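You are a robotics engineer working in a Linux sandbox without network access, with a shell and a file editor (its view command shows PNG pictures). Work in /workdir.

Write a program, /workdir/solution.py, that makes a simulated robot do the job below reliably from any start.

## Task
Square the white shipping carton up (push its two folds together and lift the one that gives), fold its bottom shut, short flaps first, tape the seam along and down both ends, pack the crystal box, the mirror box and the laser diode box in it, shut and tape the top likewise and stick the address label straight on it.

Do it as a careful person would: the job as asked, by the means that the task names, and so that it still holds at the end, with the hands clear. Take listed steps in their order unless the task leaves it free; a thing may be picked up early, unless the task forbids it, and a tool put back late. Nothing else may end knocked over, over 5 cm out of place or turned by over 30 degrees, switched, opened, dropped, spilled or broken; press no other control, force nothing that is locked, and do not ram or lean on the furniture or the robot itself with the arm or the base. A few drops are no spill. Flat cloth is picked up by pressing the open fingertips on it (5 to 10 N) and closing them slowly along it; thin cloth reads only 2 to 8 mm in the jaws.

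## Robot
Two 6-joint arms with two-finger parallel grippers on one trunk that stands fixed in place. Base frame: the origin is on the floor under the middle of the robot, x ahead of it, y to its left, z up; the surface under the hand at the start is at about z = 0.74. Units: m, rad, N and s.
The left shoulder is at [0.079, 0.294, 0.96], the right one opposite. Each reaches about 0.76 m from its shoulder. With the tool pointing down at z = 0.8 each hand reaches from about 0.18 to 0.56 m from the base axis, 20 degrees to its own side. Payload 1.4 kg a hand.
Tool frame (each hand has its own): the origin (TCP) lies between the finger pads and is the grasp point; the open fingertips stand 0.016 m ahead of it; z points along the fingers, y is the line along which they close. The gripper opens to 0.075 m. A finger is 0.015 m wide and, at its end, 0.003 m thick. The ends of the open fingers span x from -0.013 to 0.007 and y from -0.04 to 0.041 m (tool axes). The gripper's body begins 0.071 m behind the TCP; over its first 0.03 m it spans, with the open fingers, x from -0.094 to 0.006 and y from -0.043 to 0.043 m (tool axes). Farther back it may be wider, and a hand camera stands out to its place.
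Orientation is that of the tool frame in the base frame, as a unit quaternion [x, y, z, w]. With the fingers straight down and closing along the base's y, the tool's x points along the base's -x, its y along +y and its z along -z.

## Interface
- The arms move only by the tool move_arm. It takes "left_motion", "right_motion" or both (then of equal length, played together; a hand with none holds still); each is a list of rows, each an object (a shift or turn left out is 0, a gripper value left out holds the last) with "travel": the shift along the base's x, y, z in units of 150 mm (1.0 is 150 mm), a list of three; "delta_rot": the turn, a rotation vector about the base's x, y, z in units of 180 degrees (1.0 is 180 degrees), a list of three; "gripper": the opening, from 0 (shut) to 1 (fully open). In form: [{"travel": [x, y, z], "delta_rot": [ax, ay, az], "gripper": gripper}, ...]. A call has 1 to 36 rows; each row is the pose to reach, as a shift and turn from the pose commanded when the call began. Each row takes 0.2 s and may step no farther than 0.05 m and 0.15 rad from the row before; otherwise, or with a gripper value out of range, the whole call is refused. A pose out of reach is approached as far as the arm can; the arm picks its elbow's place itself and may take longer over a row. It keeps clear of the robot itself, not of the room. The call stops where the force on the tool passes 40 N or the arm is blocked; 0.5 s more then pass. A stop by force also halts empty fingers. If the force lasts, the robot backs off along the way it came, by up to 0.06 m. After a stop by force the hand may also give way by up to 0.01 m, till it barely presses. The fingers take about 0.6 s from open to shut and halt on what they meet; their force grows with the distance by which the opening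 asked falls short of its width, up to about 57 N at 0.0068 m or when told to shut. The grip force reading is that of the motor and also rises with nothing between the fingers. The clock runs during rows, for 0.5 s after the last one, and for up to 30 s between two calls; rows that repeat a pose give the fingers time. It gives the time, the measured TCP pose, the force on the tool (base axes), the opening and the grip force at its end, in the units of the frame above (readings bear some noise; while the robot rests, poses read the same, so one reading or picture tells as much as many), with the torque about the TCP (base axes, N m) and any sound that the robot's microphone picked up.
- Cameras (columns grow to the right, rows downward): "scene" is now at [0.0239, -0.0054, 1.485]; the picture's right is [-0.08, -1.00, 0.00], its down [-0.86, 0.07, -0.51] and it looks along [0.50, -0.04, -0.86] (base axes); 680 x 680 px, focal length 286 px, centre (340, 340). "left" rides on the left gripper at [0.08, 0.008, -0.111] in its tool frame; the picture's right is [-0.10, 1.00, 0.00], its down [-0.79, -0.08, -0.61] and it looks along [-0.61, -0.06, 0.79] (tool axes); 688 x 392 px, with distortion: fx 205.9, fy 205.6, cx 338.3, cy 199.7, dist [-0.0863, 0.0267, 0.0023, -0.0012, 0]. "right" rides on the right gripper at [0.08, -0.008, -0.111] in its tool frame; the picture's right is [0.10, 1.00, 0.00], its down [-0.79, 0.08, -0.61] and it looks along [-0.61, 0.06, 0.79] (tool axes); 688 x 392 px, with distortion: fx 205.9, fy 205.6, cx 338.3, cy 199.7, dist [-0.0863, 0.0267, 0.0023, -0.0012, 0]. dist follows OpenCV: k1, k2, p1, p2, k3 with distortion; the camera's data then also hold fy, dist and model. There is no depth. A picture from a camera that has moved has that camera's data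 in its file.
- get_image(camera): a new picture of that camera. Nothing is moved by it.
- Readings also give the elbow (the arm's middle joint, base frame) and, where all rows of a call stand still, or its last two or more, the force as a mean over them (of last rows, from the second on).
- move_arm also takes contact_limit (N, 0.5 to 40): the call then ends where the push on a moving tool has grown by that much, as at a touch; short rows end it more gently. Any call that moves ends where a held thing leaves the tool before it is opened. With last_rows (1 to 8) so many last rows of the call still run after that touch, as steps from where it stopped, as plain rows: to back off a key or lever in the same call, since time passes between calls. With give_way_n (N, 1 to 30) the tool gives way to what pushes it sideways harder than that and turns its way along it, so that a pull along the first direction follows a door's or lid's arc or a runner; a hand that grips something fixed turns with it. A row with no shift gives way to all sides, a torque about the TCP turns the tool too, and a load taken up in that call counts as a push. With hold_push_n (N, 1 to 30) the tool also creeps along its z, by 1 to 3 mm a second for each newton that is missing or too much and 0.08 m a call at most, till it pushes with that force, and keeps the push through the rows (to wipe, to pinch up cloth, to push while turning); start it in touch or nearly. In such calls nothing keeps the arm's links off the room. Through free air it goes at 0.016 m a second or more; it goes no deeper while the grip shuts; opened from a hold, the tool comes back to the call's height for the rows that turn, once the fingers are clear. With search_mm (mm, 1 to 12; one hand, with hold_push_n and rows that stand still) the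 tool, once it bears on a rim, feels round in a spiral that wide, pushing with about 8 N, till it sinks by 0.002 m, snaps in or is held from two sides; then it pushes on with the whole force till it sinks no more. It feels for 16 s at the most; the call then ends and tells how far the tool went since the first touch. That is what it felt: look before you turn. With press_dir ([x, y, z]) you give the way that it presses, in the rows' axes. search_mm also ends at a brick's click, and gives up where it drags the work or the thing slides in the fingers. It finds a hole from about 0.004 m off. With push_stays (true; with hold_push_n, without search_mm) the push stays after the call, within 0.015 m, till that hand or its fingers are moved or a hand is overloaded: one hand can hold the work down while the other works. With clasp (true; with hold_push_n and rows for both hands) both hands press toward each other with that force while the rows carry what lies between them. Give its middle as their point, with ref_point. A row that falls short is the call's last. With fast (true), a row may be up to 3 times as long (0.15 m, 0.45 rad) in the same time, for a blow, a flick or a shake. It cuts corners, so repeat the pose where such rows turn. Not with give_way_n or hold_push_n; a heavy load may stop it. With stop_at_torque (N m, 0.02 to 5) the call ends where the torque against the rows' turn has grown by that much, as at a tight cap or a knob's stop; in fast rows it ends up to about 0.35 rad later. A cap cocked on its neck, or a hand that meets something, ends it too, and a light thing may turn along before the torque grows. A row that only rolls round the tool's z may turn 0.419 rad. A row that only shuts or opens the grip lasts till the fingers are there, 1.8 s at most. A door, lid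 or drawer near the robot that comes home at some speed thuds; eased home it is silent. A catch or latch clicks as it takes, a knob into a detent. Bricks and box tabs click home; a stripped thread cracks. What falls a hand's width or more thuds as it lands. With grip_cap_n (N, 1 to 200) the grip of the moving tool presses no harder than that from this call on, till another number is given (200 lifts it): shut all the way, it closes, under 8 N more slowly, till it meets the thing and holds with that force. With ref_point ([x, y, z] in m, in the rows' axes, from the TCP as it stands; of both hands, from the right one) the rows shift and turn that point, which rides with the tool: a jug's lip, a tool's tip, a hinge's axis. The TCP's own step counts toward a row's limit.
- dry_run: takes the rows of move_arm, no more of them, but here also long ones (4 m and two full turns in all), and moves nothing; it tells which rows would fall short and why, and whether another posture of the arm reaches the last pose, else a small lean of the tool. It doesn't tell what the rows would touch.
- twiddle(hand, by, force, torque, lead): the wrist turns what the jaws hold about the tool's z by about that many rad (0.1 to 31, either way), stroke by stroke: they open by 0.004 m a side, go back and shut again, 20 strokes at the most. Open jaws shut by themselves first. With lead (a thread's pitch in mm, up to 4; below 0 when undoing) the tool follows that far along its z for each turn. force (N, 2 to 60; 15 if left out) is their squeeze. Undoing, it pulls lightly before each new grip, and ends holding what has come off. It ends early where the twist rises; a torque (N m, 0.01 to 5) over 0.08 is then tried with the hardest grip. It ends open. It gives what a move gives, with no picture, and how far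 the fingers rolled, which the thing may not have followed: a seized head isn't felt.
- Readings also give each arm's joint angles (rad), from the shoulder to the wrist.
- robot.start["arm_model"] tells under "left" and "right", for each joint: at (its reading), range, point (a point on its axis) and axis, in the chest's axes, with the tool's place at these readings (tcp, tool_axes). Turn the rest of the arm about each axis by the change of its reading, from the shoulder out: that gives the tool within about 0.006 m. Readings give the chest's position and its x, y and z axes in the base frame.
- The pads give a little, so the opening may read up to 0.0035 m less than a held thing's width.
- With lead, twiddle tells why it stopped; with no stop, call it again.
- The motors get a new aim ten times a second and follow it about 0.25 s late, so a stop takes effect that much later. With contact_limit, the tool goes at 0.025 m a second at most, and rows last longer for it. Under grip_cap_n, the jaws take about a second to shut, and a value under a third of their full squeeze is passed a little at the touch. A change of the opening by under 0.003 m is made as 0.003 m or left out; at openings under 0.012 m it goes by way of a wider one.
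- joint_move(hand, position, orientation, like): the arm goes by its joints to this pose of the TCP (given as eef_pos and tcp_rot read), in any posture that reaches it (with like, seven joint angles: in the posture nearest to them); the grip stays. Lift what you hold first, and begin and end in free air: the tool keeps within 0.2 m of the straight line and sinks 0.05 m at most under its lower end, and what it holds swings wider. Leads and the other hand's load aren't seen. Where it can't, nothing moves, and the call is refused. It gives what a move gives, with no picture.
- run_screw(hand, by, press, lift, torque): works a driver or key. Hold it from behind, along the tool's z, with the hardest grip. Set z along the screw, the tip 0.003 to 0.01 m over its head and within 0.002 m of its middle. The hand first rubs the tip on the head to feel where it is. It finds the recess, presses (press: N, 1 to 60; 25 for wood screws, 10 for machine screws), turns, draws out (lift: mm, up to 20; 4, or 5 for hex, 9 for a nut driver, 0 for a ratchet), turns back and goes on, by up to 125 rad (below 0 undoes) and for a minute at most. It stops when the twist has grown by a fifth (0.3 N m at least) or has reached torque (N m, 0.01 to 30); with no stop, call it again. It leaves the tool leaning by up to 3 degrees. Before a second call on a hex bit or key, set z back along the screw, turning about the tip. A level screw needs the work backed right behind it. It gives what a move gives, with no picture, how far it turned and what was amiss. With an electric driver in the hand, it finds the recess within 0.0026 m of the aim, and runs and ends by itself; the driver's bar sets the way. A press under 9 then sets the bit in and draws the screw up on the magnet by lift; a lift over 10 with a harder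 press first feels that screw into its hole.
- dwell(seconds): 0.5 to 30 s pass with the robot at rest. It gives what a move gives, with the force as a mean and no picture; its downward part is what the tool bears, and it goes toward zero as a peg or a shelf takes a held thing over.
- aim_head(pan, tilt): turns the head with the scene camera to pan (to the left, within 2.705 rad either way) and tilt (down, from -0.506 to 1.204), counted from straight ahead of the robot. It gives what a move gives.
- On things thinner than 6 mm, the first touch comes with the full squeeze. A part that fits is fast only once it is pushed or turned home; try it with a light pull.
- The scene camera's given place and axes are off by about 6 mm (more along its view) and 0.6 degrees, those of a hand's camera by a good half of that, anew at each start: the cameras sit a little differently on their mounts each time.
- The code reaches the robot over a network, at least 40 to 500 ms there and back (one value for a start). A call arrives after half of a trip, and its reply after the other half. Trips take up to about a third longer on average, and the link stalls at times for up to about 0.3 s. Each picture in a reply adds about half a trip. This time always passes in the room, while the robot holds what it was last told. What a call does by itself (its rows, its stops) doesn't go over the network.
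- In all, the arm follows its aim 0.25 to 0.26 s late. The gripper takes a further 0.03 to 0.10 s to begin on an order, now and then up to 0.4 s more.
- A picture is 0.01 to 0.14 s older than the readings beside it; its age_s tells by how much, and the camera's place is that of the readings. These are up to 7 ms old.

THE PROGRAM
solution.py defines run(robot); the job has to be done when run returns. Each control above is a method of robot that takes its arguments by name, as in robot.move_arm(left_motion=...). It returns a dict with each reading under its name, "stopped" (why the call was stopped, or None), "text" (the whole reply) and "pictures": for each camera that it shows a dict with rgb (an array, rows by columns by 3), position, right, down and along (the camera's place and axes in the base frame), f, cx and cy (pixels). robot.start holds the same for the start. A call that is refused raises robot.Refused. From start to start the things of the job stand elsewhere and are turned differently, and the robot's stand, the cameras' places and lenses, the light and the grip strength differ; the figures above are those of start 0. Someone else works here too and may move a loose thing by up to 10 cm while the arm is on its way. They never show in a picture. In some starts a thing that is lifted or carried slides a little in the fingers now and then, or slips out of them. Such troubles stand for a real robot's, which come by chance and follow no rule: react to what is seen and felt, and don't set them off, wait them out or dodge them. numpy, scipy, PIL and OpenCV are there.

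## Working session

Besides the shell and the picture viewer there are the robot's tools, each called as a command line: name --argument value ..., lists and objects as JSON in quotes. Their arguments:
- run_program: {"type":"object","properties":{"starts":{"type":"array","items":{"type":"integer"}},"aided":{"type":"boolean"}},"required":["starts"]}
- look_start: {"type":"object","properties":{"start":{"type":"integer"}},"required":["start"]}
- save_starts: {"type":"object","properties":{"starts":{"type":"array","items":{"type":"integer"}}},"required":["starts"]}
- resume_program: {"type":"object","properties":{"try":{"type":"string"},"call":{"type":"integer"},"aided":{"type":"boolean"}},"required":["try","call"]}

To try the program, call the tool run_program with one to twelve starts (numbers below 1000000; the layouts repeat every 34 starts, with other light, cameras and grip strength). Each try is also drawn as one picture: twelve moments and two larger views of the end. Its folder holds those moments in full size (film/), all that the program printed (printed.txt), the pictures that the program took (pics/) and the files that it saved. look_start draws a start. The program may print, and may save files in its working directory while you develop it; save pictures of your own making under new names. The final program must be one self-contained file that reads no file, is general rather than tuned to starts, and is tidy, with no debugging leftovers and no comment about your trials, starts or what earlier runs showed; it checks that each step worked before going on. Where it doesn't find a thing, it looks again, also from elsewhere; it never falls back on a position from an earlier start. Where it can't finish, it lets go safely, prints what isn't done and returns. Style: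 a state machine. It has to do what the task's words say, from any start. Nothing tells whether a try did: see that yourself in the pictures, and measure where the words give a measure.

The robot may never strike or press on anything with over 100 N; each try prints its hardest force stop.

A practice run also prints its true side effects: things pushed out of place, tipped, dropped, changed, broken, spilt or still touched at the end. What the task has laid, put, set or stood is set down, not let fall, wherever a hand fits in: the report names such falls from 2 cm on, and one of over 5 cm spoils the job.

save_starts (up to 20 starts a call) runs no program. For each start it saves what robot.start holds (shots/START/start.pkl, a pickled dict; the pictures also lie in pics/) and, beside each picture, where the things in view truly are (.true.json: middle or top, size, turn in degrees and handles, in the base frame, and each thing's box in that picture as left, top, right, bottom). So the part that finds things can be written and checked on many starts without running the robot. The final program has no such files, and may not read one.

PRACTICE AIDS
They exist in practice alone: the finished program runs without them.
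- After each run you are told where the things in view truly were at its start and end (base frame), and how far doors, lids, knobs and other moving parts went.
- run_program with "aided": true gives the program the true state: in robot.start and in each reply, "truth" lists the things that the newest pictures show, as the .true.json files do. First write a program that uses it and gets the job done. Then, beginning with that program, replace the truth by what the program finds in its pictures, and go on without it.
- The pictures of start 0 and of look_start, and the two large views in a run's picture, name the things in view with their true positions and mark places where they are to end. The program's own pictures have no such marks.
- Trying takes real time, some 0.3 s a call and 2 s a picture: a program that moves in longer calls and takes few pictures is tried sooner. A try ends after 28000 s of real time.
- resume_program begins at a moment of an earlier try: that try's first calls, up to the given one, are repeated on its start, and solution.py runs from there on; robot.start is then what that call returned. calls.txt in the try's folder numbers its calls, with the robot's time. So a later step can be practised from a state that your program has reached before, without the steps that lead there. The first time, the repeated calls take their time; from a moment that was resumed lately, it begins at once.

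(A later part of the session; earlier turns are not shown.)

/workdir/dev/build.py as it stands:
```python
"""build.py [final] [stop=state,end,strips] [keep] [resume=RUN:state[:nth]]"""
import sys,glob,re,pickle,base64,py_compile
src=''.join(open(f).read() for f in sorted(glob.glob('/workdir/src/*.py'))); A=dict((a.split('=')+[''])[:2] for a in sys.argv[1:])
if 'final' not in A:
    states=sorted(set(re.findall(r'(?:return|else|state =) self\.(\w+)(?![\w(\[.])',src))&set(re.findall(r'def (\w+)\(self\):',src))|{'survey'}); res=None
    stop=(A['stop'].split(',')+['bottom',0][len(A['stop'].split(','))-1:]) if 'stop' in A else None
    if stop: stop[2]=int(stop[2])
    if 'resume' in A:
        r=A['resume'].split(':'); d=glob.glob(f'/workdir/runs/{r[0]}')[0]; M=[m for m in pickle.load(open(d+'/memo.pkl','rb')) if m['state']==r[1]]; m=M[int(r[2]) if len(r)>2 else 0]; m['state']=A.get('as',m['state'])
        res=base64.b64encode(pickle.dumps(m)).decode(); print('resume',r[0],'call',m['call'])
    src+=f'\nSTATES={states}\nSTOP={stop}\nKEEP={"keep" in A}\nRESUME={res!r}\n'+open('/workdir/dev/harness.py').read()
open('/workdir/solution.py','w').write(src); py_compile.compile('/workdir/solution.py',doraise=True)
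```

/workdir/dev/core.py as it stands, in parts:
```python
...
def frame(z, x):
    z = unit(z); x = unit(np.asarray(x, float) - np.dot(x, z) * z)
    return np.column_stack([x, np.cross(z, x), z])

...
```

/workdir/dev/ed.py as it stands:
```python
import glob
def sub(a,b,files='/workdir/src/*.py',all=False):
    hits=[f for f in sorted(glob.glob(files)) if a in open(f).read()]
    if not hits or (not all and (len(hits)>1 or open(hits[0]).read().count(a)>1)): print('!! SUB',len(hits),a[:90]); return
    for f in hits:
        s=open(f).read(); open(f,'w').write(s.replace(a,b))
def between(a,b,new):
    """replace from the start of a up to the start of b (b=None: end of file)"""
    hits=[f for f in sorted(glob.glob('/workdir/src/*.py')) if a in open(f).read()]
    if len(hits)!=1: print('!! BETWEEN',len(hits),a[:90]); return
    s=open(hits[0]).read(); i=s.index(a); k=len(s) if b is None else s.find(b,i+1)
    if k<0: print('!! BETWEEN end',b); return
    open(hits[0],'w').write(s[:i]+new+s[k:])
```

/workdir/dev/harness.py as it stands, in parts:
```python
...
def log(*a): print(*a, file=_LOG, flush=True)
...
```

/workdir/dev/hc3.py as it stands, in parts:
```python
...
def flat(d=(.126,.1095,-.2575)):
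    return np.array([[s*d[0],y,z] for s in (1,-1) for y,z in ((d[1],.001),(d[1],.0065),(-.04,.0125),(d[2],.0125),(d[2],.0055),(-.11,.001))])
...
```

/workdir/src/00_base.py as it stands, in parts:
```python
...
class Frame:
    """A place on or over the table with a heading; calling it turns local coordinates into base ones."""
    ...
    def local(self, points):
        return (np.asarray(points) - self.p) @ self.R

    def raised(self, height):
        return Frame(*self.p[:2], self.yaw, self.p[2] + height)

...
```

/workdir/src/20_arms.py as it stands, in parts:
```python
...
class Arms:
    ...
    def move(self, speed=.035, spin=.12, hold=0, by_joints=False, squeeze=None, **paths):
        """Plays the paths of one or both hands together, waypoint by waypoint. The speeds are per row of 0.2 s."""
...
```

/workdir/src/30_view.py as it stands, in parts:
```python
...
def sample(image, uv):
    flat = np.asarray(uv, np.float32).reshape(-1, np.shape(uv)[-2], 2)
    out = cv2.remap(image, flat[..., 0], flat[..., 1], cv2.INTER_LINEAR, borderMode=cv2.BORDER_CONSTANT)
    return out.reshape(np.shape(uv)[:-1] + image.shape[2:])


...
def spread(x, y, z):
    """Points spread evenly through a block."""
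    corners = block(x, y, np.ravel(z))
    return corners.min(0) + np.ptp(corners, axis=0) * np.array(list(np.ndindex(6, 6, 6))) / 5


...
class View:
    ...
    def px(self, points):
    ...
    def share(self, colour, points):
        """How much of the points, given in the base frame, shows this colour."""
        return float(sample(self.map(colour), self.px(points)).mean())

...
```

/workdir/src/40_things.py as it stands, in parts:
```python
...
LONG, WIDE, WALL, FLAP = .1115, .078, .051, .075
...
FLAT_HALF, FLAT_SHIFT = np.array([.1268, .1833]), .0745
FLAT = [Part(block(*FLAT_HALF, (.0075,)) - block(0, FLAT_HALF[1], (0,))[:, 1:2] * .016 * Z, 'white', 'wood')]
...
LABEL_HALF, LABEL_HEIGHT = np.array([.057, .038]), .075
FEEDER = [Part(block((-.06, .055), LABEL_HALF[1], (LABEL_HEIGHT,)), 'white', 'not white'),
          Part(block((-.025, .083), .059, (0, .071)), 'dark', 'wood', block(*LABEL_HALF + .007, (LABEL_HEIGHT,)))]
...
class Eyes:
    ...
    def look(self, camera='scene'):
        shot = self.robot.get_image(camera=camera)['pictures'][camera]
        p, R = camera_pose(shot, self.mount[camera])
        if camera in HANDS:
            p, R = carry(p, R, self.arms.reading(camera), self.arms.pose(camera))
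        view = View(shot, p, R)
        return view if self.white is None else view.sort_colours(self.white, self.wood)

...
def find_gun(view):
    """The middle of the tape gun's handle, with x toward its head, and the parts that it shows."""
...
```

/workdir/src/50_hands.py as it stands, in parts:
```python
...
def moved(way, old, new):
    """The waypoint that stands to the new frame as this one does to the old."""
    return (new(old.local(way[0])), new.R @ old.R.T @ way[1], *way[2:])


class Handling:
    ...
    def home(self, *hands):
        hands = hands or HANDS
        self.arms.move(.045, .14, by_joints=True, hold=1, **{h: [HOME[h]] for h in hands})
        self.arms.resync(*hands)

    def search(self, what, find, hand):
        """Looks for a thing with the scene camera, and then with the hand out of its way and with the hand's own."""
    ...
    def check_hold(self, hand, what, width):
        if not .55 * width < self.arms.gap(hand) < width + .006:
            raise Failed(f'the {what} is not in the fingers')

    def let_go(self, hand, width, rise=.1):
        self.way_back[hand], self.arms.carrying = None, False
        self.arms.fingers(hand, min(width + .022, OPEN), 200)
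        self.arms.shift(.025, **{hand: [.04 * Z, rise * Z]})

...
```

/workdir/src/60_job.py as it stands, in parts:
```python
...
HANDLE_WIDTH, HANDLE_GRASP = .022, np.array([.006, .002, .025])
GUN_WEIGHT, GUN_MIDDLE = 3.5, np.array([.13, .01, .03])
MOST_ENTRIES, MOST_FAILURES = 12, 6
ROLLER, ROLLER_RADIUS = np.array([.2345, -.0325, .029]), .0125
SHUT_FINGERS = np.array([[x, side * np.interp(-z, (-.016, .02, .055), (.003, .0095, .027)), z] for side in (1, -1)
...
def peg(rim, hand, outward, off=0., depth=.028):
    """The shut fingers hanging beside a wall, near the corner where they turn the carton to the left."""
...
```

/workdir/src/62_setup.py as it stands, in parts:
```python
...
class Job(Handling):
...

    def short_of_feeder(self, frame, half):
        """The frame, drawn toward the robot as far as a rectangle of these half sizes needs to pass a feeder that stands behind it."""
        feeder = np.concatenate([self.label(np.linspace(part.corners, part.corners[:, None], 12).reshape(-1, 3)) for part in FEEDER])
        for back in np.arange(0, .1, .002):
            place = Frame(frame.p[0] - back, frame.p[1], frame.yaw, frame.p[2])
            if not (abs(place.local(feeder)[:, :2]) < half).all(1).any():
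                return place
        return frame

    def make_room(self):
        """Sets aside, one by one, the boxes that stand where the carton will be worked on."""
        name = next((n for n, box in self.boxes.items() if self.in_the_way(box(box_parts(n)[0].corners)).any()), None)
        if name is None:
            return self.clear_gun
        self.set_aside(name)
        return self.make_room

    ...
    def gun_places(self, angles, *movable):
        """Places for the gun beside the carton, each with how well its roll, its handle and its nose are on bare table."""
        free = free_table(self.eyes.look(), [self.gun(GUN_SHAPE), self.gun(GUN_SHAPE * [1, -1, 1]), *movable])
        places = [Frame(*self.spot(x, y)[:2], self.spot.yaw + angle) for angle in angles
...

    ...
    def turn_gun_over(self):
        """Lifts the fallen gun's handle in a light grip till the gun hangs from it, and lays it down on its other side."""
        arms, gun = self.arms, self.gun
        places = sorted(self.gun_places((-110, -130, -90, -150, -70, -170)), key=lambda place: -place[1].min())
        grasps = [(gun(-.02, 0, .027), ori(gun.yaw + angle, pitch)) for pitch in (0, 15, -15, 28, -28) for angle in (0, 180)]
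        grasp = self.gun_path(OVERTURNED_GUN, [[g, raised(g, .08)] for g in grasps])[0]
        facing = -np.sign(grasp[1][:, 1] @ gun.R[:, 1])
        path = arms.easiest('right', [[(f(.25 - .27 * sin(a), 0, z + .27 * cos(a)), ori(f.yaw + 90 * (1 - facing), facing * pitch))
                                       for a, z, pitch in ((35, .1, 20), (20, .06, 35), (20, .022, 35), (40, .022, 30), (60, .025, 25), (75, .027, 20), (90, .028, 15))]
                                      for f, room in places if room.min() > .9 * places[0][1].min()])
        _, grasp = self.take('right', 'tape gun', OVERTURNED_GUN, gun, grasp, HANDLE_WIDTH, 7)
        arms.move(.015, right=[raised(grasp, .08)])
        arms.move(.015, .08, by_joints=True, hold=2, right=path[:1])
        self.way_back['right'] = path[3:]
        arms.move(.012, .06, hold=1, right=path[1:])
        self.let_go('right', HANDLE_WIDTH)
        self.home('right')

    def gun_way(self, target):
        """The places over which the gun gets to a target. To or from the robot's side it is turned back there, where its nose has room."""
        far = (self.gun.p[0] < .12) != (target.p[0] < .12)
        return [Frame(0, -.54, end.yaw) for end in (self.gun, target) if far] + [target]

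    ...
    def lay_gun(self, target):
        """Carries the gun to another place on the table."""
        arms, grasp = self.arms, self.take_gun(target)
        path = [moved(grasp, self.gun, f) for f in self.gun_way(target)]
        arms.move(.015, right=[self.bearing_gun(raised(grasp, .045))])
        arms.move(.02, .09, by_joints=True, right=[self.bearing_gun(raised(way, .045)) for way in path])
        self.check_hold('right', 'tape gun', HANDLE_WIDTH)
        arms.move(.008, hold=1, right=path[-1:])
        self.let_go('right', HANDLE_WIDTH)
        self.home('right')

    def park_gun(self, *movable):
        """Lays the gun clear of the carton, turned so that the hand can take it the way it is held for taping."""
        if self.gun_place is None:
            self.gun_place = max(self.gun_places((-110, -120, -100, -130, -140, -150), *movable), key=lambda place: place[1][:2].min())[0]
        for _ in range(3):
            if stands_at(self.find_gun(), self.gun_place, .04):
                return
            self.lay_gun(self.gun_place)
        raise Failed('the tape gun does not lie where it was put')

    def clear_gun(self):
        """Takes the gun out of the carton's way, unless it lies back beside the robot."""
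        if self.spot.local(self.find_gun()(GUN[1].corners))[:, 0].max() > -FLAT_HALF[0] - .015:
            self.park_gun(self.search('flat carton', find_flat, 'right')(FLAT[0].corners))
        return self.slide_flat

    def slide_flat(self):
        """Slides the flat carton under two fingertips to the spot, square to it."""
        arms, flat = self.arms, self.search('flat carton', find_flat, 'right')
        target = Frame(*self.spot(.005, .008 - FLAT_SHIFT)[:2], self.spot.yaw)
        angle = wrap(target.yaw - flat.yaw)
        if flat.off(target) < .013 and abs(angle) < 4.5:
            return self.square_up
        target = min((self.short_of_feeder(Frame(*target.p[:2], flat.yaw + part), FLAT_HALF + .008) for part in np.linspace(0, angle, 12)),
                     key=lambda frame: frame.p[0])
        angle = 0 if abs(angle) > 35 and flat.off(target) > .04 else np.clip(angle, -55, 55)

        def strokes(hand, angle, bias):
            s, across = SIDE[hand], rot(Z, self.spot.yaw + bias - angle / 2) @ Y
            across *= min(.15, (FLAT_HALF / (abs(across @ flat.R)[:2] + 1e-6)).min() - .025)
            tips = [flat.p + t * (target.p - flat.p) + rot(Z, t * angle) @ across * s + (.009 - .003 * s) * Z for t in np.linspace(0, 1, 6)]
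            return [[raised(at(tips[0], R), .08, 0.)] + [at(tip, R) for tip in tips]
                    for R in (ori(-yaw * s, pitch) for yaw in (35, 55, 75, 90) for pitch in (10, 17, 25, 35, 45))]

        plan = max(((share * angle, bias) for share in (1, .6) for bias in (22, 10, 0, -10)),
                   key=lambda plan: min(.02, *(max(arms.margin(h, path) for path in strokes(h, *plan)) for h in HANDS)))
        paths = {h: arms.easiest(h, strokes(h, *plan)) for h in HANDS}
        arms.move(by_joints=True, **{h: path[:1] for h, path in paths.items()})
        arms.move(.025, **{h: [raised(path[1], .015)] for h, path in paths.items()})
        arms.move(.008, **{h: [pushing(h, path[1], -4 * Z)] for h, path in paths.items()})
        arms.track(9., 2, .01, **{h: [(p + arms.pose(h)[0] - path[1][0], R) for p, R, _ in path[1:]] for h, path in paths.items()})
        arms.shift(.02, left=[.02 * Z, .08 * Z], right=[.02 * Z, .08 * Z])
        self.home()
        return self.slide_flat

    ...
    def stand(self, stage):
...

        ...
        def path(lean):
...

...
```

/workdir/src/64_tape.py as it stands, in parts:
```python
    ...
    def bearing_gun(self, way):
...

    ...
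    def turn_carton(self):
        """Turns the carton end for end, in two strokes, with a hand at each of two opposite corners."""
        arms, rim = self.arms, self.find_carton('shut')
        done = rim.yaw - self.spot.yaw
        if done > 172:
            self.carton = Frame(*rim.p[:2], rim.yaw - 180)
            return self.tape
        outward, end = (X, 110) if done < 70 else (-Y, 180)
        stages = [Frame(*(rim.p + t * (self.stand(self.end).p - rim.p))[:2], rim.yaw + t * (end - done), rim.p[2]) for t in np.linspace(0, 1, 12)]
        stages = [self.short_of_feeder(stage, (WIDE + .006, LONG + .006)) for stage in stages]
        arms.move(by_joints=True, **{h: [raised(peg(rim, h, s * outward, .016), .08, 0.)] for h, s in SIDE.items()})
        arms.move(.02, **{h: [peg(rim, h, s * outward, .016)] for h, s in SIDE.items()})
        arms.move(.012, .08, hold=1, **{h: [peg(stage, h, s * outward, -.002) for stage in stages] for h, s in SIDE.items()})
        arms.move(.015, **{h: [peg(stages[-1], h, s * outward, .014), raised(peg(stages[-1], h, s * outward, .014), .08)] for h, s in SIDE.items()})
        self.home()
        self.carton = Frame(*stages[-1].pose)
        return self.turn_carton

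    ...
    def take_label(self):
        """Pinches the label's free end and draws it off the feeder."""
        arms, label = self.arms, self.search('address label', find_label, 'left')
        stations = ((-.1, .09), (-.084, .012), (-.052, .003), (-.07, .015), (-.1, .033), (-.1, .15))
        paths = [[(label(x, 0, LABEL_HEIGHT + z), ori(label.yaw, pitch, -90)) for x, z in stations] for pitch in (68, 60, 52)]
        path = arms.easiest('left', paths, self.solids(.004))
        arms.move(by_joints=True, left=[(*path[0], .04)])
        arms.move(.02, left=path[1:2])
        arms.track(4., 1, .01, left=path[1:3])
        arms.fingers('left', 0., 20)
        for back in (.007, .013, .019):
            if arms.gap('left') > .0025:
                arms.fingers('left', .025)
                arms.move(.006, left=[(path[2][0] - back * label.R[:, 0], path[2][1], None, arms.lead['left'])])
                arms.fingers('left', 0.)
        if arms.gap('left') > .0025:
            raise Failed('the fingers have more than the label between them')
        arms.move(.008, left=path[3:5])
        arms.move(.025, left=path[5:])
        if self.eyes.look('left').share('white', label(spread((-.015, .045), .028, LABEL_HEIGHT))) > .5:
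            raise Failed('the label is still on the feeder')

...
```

View /tmp/a.png

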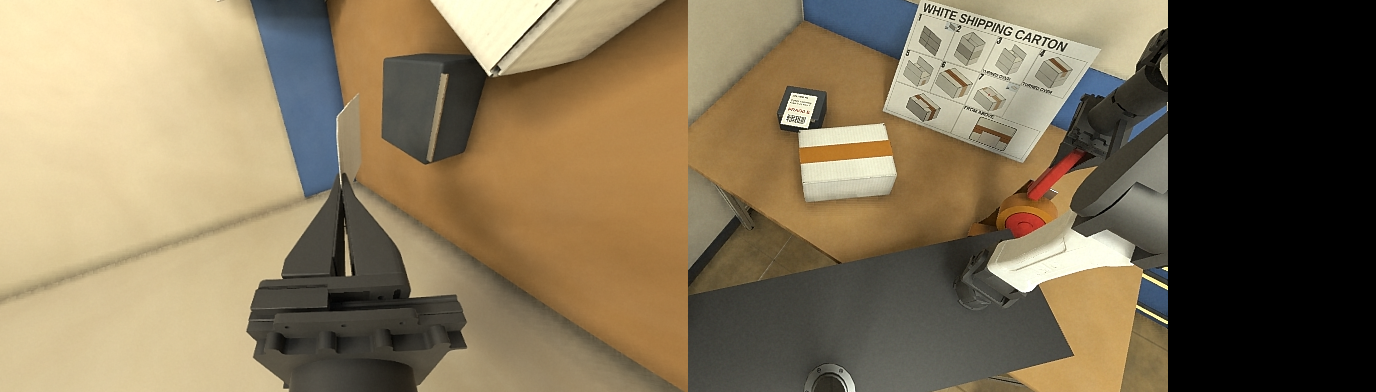

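```bash
cd /workdir && sed -n '/^class Part/,/^def fit/p' src/30_view.py | sed -n 1,112p
```

```text
class Part:
    """A convex part of a thing, told by the colours inside and outside its outline.

    Where the outline runs inside the hull of `hidden`, something may cover it, and it isn't used.
    """

    def __init__(self, corners, inside, outside, hidden=None):
        self.corners, self.inside, self.outside, self.hidden = corners, inside, outside, hidden


def camera_pose(shot, mount):
    """The place and axes of a camera that is shifted and turned by mount from where it is said to be."""
    R = Rotation.from_matrix(np.column_stack([shot[k] for k in ('right', 'down', 'along')])).as_matrix()
    return np.array(shot['position']) + R @ mount[:3], R @ turn(mount[3:])


class View:
    """A picture with its camera."""

    def __init__(self, shot, p, R):
        self.shot, self.rgb, self.p, self.R = shot, np.asarray(shot['rgb'], np.float32), p, R
        self.focal = np.array([shot['f'], shot.get('fy', shot['f'])], float)
        self.centre = np.array([shot['cx'], shot['cy']], float) - .5
        self.dist = np.array(shot.get('dist', np.zeros(5)), float)
        self.colours = {}

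    def as_from(self, p, R):
        """Moves points so that they show in this view as they would from another place and axes."""
        return lambda points: self.p + (points - p) @ R @ self.R.T

    def px(self, points):
        c = (np.asarray(points) - self.p) @ self.R
        xy = c[..., :2] / np.maximum(c[..., 2:], 1e-3)
        if self.dist.any():
            k1, k2, p1, p2, k3 = self.dist
            x, y = xy[..., 0], xy[..., 1]
            r2 = x * x + y * y
            k = 1 + r2 * (k1 + r2 * (k2 + r2 * k3))
            xy = np.stack([x * k + 2 * p1 * x * y + p2 * (r2 + 2 * x * x), y * k + p1 * (r2 + 2 * y * y) + 2 * p2 * x * y], -1)
        return xy * self.focal + self.centre

    def ground(self, uv, z):
        """The points at height z that are seen at these pixels."""
        K = np.array([[self.focal[0], 0, self.centre[0]], [0, self.focal[1], self.centre[1]], [0, 0, 1]])
        xy = cv2.undistortPoints(np.asarray(uv, float).reshape(-1, 1, 2), K, self.dist).reshape(-1, 2)
        rays = np.column_stack([xy, np.ones(len(xy))]) @ self.R.T
        return self.p + rays * ((z - self.p[2]) / rays[:, 2:])

    def sort_colours(self, white, wood):
        """Makes a map from 0 to 1 for each colour that matters, given how the card and the table look."""
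        r, g, b = np.moveaxis((self.rgb + 4) / (white + 4), 2, 0)
        wr, wg, wb = (wood + 4) / (white + 4)
        pale = np.log(b / r / (wb / wr)) / np.log(wr / wb)
        tint = np.log(g / r) - (1 - np.clip(pale, -1, 1)) * np.log(wg / wr)
        neutral = ramp(pale, .35, .65) * ramp(pale, 1.6, 1.35) * ramp(abs(tint), .25, .15)
        self.colours = {
            'white': neutral * ramp(g, .42, .54),
            'grey': neutral,
            'dark': ramp(pale, .4, .65) * ramp(np.maximum(np.maximum(r, g), b), .5, .38) * ramp(abs(tint), .35, .2),
            'wood': ramp(pale, .6, .35) * ramp(abs(tint), .3, .2) * ramp(r / wr, .3, .45),
            'bare': ramp(abs(pale), .3, .2) * ramp(abs(tint), .12, .07) * ramp(r / wr, .55, .68),
            'tape': ramp(pale, .2, -.15) * ramp(g / r, .35, .45) * ramp(r, .25, .35),
            'red': ramp(g / r, .56, .42) * ramp(b / g, .5, .7) * ramp(r, .15, .25),
            'green': ramp(g / np.maximum(r, b), 1.15, 1.4),
            'blue': ramp(b / np.maximum(r, g), 1.2, 1.5) * ramp(b, .2, .3),
            'any': np.ones_like(r)}
        self.colours = {k: v.astype(np.float32) for k, v in self.colours.items()}
        return self

    def map(self, colour):
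        return 1 - self.colours[colour[4:]] if colour.startswith('not ') else self.colours[colour]

    def share(self, colour, points):
        """How much of the points, given in the base frame, shows this colour."""
        return float(sample(self.map(colour), self.px(points)).mean())

    def outline(self, part, place, spacing=4.):
        """Points on the part's outline, in its own frame, and the outward directions in the picture."""
        if ((place(part.corners) - self.p) @ self.R[:, 2]).min() < .01:
            return np.zeros((0, 3)), np.zeros((0, 2))
        uv = self.px(place(part.corners))
        hull = cv2.convexHull(uv.astype(np.float32), returnPoints=False)[:, 0]
        ends = np.roll(hull, -1)
        along = np.concatenate([[0], np.cumsum(np.linalg.norm(uv[ends] - uv[hull], axis=1))])
        stations = np.linspace(0, along[-1], int(np.clip(along[-1] / spacing, 24, 140)), endpoint=False) + .3
        edge = np.searchsorted(along, stations) - 1
        t = ((stations - along[edge]) / np.diff(along)[edge])[:, None]
        a, b = part.corners[hull[edge]], part.corners[ends[edge]]
        points = a + t * (b - a)
        here = self.px(place(points))
        normals = (self.px(place(points + .01 * (b - a))) - here)[:, ::-1] * [1, -1]
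        normals /= np.linalg.norm(normals, axis=1)[:, None]
        normals *= np.sign(((here - uv.mean(0)) * normals).sum(1))[:, None]
        free = ((here > 0) & (here < self.rgb.shape[1::-1])).all(1)
        if part.hidden is not None:
            cover = cv2.convexHull(self.px(place(part.hidden)).astype(np.float32))
            free &= [cv2.pointPolygonTest(cover, tuple(map(float, q)), False) < 0 for q in here + 1.5 * normals]
        return points[free], normals[free]

    def edges(self, part, uv, normals, reach):
        """For each outline point, the part's edge within reach along the normal, and whether there is one."""
        steps = np.arange(-reach - 2.5, reach + 2.51, .5)
        lines = uv[:, None] + steps[None, :, None] * normals[:, None]
        across = normals[:, None, ::-1] * [1, -1]
        rgb = sum(sample(self.rgb, lines + k * across) for k in (-1, 0, 1)) / 3
        strength = np.linalg.norm(rgb[:, 7:-3] - rgb[:, 3:-7], axis=2)
        if self.colours:
            inside, outside = sample(self.map(part.inside), lines), sample(self.map(part.outside), lines)
            fitting = np.maximum(inside[:, :-10], inside[:, 2:-8]) * np.maximum(outside[:, 10:], outside[:, 8:-2])
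        else:
            fitting = np.ones_like(strength)
        steps, best = steps[5:-5], (strength * fitting).argmax(1)
```

```bash
cd /workdir && cat > /tmp/e.py <<'E'
import sys; sys.path.insert(0,'dev')
from ed import *
between("    def short_of_feeder(self, frame, half):","    def make_room(self):",'''    def short_of_feeder(self, frame, half, sweep=0.):
        """The frame, drawn toward the robot till a rectangle of these half sizes clears a feeder behind it, also while it turns by sweep."""
        feeder = np.concatenate([self.label(np.linspace(part.corners, part.corners[:, None], 12).reshape(-1, 3)) for part in FEEDER])
        for back in np.arange(0, .1, .002):
            places = [Frame(frame.p[0] - back, frame.p[1], frame.yaw + angle, frame.p[2]) for angle in np.linspace(0, sweep, 19)]
            if not any((abs(place.local(feeder)[:, :2]) < half).all(1).any() for place in places):
                return places[0]
        return frame

''')
between("        target = min((self.short_of_feeder(Frame(*target.p[:2], flat.yaw + part)","        angle = 0 if abs(angle) > 35",'''        target = self.short_of_feeder(target, FLAT_HALF + .008, -angle)
''')
between("        stages = [Frame(*(rim.p + t * (self.stand(self.end).p - rim.p))","        arms.move(by_joints=True, **{h: [raised(peg(rim, h, s * outward, .016), .08, 0.)]",'''        stand = self.short_of_feeder(self.stand(self.end), (WIDE + .013, LONG + .013), 180)
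        stages = [Frame(*(rim.p + min(2 * t, 1) * (stand.p - rim.p))[:2], rim.yaw + t * (end - done), rim.p[2]) for t in np.linspace(0, 1, 12)]
''')
sub('''    def park_gun(self, *movable):
        """Lays the gun clear of the carton, turned so that the hand can take it the way it is held for taping."""
        if self.gun_place is None:
            self.gun_place = max(self.gun_places((-110, -120, -100, -130, -140, -150), *movable), key=lambda place: place[1][:2].min())[0]
''','''    def park_gun(self):
''')
between("    def clear_gun(self):","    def slide_flat(self):",'''    def clear_gun(self):
        """Picks a place clear of the carton, where the hand can take the gun the way it is held for taping, and lays the gun there.

        A gun that lies back beside the robot is in nobody's way, and is only brought forward once it is needed.
        """
        if self.find_gun().p[0] < BESIDE:
            self.gun_place = Frame(.275, -.465, -130)
        else:
            places = self.gun_places((-110, -120, -100, -130), self.search('flat carton', find_flat, 'right')(FLAT[0].corners))
            self.gun_place = max(places, key=lambda place: place[1][:2].min())[0]
            self.park_gun()
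        return self.slide_flat

''')
sub("far = (self.gun.p[0] < .12) != (target.p[0] < .12)","far = (self.gun.p[0] < BESIDE) != (target.p[0] < BESIDE)")
sub("MOST_ENTRIES, MOST_FAILURES = 12, 6\n","BESIDE = .16\nMOST_ENTRIES, MOST_FAILURES = 12, 6\n")
between("        path = [moved(grasp, self.gun, f) for f in self.gun_way(target)]","        self.let_go('right', HANDLE_WIDTH)\n        self.home('right')\n\n    def park_gun",'''        arms.move(.015, right=[self.bearing_gun(raised(grasp, .045))])
        for place in self.gun_way(target):
            down = moved(grasp, self.gun, place)
            arms.move(.02, .09, by_joints=True, right=[self.bearing_gun(raised(down, .045))])
            self.check_hold('right', 'tape gun', HANDLE_WIDTH)
            self.way_back['right'] = [raised(down, .045), down]
        arms.move(.008, hold=1, right=[down])
''')
sub("stations = ((-.1, .09), (-.084, .012)","stations = ((-.1, .15), (-.084, .012)")
sub('''        arms.move(by_joints=True, left=[(*path[0], .04)])
''','''
        def brightness():
            view = self.eyes.look('left')
            return np.percentile(sample(view.rgb, view.px(label(spread((-.015, .045), .028, LABEL_HEIGHT))))[:, 1], 70)

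        arms.move(by_joints=True, hold=1, left=[(*path[0], .04)])
        before = brightness()
''')
sub('''        if self.eyes.look('left').share('white', label(spread((-.015, .045), .028, LABEL_HEIGHT))) > .5:
''','''        log('    bright', before, brightness())
        if brightness() > .8 * before:
''')
E
python3 /tmp/e.py; cat > src/68_exp.py <<'E'

    def exp(self):
        self.gun_place = Frame(.275, -.465, -130)
        return self.tape

    def exp_(self):
        return self.exp
E
python3 dev/build.py resume=136_start67:tape as=exp
```

```text
resume 136_start67 call 275
```

```bash
cd /workdir; ls; cat src/68_exp.py; ls runs 2>/dev/null | tail -5; tail -30 solution.py
```

```text
__pycache__
dev
pics
runs
shots
solution.py
src
start0
tab.py

    def exp(self):
        self.gun_place = Frame(.275, -.465, -130)
        return self.tape

    def exp_(self):
        return self.exp
133_start67
134_start36
135_start36
136_start36
136_start67
        for kk, vv in s.last.items():
            if 'out of reach' in kk: log('   OOR', kk[:5], vv, [(np.round(s.reading(h)[0], 3).tolist(), np.round(s.last[h + '_joint angles'], 2).tolist()) for h in HANDS if h in kk])
Arms.move = _move
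def _spy(name):
    f = globals()[name]
    def w(*a, **k):
        o = f(*a, **k); log('  ?', name, *[x for x in a if isinstance(x, (str, int, float))], _ff(o) if o is None or isinstance(o, Frame) else (_ff(o[0]), np.round(o[1], 1).tolist() if np.isscalar(o[1]) else o[1] is GUN), _trc()); return o
    globals()[name] = w
for _n in [n for n in list(globals()) if n.startswith('find_') or n == 'refine']: _spy(_n)
def _wrap_state(name):
    f = getattr(Job, name)
    def w(self):
        _MEM.append(dict(call=_N[0], state=name, job={k: (('F', *v.pose) if isinstance(v, Frame) else {n: ('F', *b.pose) for n, b in v.items()} if k == 'boxes' else v) for k, v in vars(self).items() if k not in ('robot', 'arms', 'eyes', 'survey')},
                         arms={k: v for k, v in vars(self.arms).items() if k not in ('robot', 'last')}, eyes={k: v for k, v in vars(self.eyes).items() if k not in ('robot', 'arms')}))
        _MEM[-1] = _pk.loads(_pk.dumps(_MEM[-1])); _pk.dump(_MEM, open('memo.pkl', 'wb'))
        log(f'== {name} {self.end} call {_N[0]} t {self.robot.t:.0f} |', _trs())
        if STOP and name == STOP[0] and self.end == STOP[1] and self.strips >= STOP[2] and len(_MEM) > 1: return None
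        try: return f(self)
        except Exception as e: log('!!', name, repr(e)); raise
    w.__name__ = name; setattr(Job, name, w)
for _n in STATES: _wrap_state(_n)
def run(robot):
    j = _J[0] = Job(_Rob(robot))
    if RESUME:
        m = _pk.loads(_b64.b64decode(RESUME)); _N[0] = m['call']; un = lambda v: Frame(*v[1:]) if isinstance(v, tuple) and isinstance(v[0], str) else {n: un(b) for n, b in v.items()} if isinstance(v, dict) else v
        vars(j).update({k: un(v) for k, v in m['job'].items()}); vars(j.arms).update(m['arms']); vars(j.eyes).update(m['eyes']); j.survey = getattr(j, m['state'])
    try: j.run()
    except Exception: log(_tb.format_exc()); print(_tb.format_exc()[-600:])
    log('END', _trs(), {h: np.round(np.r_[np.degrees(e[:6]), e[6:] * 1e3], 1).tolist() for h, e in j.arms.error.items()})
    if KEEP: _pk.dump(_PICS, open('pics.pkl', 'wb'))
```

resume_program --try "136_start67" --call 275 --aided true

```text
start 67: the program ran to its end; ended at 912 s after 341 calls; force stops 0; side effects: none; picture: runs/137_start67/film.png
truly, at the start (base frame, m): crystal box middle [0.469, -0.038, 0.757], turned -64.0 degrees; white shipping carton inside top [0.355, -0.165, 0.818], turned -160.0 degrees; mirror box middle [0.407, 0.016, 0.757], turned 141.0 degrees; laser diode box middle [0.551, 0.163, 0.755], turned 34.0 degrees; address label middle [0.615, -0.052, 0.815], turned -114.0 degrees; white shipping carton back bottom flap middle [0.199, -0.175, 0.751], turned to 0.0 degrees (shut 90.0, open 0.0); white shipping carton front bottom flap middle [0.34, -0.123, 0.742], turned to 0.0 degrees (shut 90.0, open 0.0); white shipping carton left bottom flap middle [0.374, -0.115, 0.748], turned to 0.0 degrees (shut 90.0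, open 0.0); white shipping carton back wall middle [0.23, -0.258, 0.751], turned to 178.0 degrees (shut 90.0, open 0.0); white shipping carton left wall middle [0.404, -0.195, 0.748], turned to 2.0 degrees (shut 90.0, open 0.0); white shipping carton right bottom flap middle [0.168, -0.191, 0.744], turned to -0.0 degrees (shut 90.0, open 0.0); white shipping carton back top flap middle [0.261, -0.342, 0.751], turned to 0.0 degrees (shut 90.0, open 0.0); white shipping carton front top flap middle [0.401, -0.29, 0.742], turned to 0.0 degrees (shut 90.0, open 0.0); white shipping carton left top flap middle [0.433, -0.274, 0.748], turned to 0.0 degrees (shut 90.0, open 0.0); label feeder middle [0.639, -0.063, 0.777], turned -114.0 degrees; red tape gun middle [0.175, -0.482, 0.769], turned -16.0 degrees
truly, at the end (base frame, m): white shipping carton middle [0.335, -0.057, 0.866], turned -96.0 degrees; crystal box middle [0.61, 0.241, 0.757], turned -120.0 degrees; white shipping carton inside top [0.412, -0.065, 0.911], turned -96.0 degrees; mirror box middle [0.468, 0.101, 0.757], turned 89.0 degrees; laser diode box middle [0.551, 0.163, 0.755], turned 34.0 degrees; address label middle [0.615, -0.052, 0.815], turned -114.0 degrees; red tape gun middle [0.175, -0.482, 0.769], turned -16.0 degrees; white shipping carton left wall middle [0.424, 0.045, 0.866], turned to 89.5 degrees (shut 90.0, open 0.0); white shipping carton left bottom flap middle [0.42, 0.008, 0.915], turned to 86.7 degrees (shut 90.0, open 0.0); leaflet middle [0.54, -0.514, 0.873], turned -135.0 degrees; white shipping carton right wall middle [0.399, -0.177, 0.866], turned to 89.5 degrees (shut 90.0, open 0.0); white shipping carton left top flap middle [0.424, 0.045, 0.782], turned to -0.1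 degrees (shut 90.0, open 0.0); white shipping carton front bottom flap middle [0.359, -0.059, 0.947], turned to 39.4 degrees (shut 90.0, open 0.0); white shipping carton right bottom flap middle [0.404, -0.139, 0.915], turned to 87.3 degrees (shut 90.0, open 0.0); white shipping carton right top flap middle [0.399, -0.177, 0.782], turned to -0.1 degrees (shut 90.0, open 0.0); white shipping carton front top flap middle [0.335, -0.057, 0.778], turned to -0.2 degrees (shut 90.0, open 0.0)
truly, parts that move: white shipping carton back bottom flap turns from 90 (shut) to 0 (open) degrees: 0 at the start, -22 to 90.3 on the way, 50.6 at the end; white shipping carton front bottom flap turns from 90 (shut) to 0 (open) degrees: 0 at the start, -1.8 to 74.9 on the way, 39.4 at the end; white shipping carton left bottom flap turns from 90 (shut) to 0 (open) degrees: 0 at the start, -0.1 to 100.5 on the way, 86.7 at the end; white shipping carton back wall turns from 90 (shut) to 0 (open) degrees: 178 at the start, 45 to 178 on the way, 90.5 at the end; white shipping carton left wall turns from 90 (shut) to 0 (open) degrees: 2 at the start, 2 to 135 on the way, 89.5 at the end; white shipping carton right bottom flap turns from 90 (shut) to 0 (open) degrees: -0 at the start, -0.1 to 101.9 on the way, 87.3 at the end; white shipping carton back top flap turns from 90 (shut) to 0 (open) degrees: 0 at the start, -0.2 to 2 on the way, 1.9 at the end; white shipping carton front top flap turns from 90 (shut) to 0 (open) degrees: 0 at the start, -0.2 to 4.8 on the way, -0.2 at the end
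tape: something is in the way to the tape gun
tape: something is in the way to the tape gun
tape: something is in the way to the tape gun
tape: something is in the way to the tape gun
tape: something is in the way to the tape gun
tape: something is in the way to the tape gun
tape: something is in the way to the tape gun
Not done: tape (bottom) and all that follows it.
```

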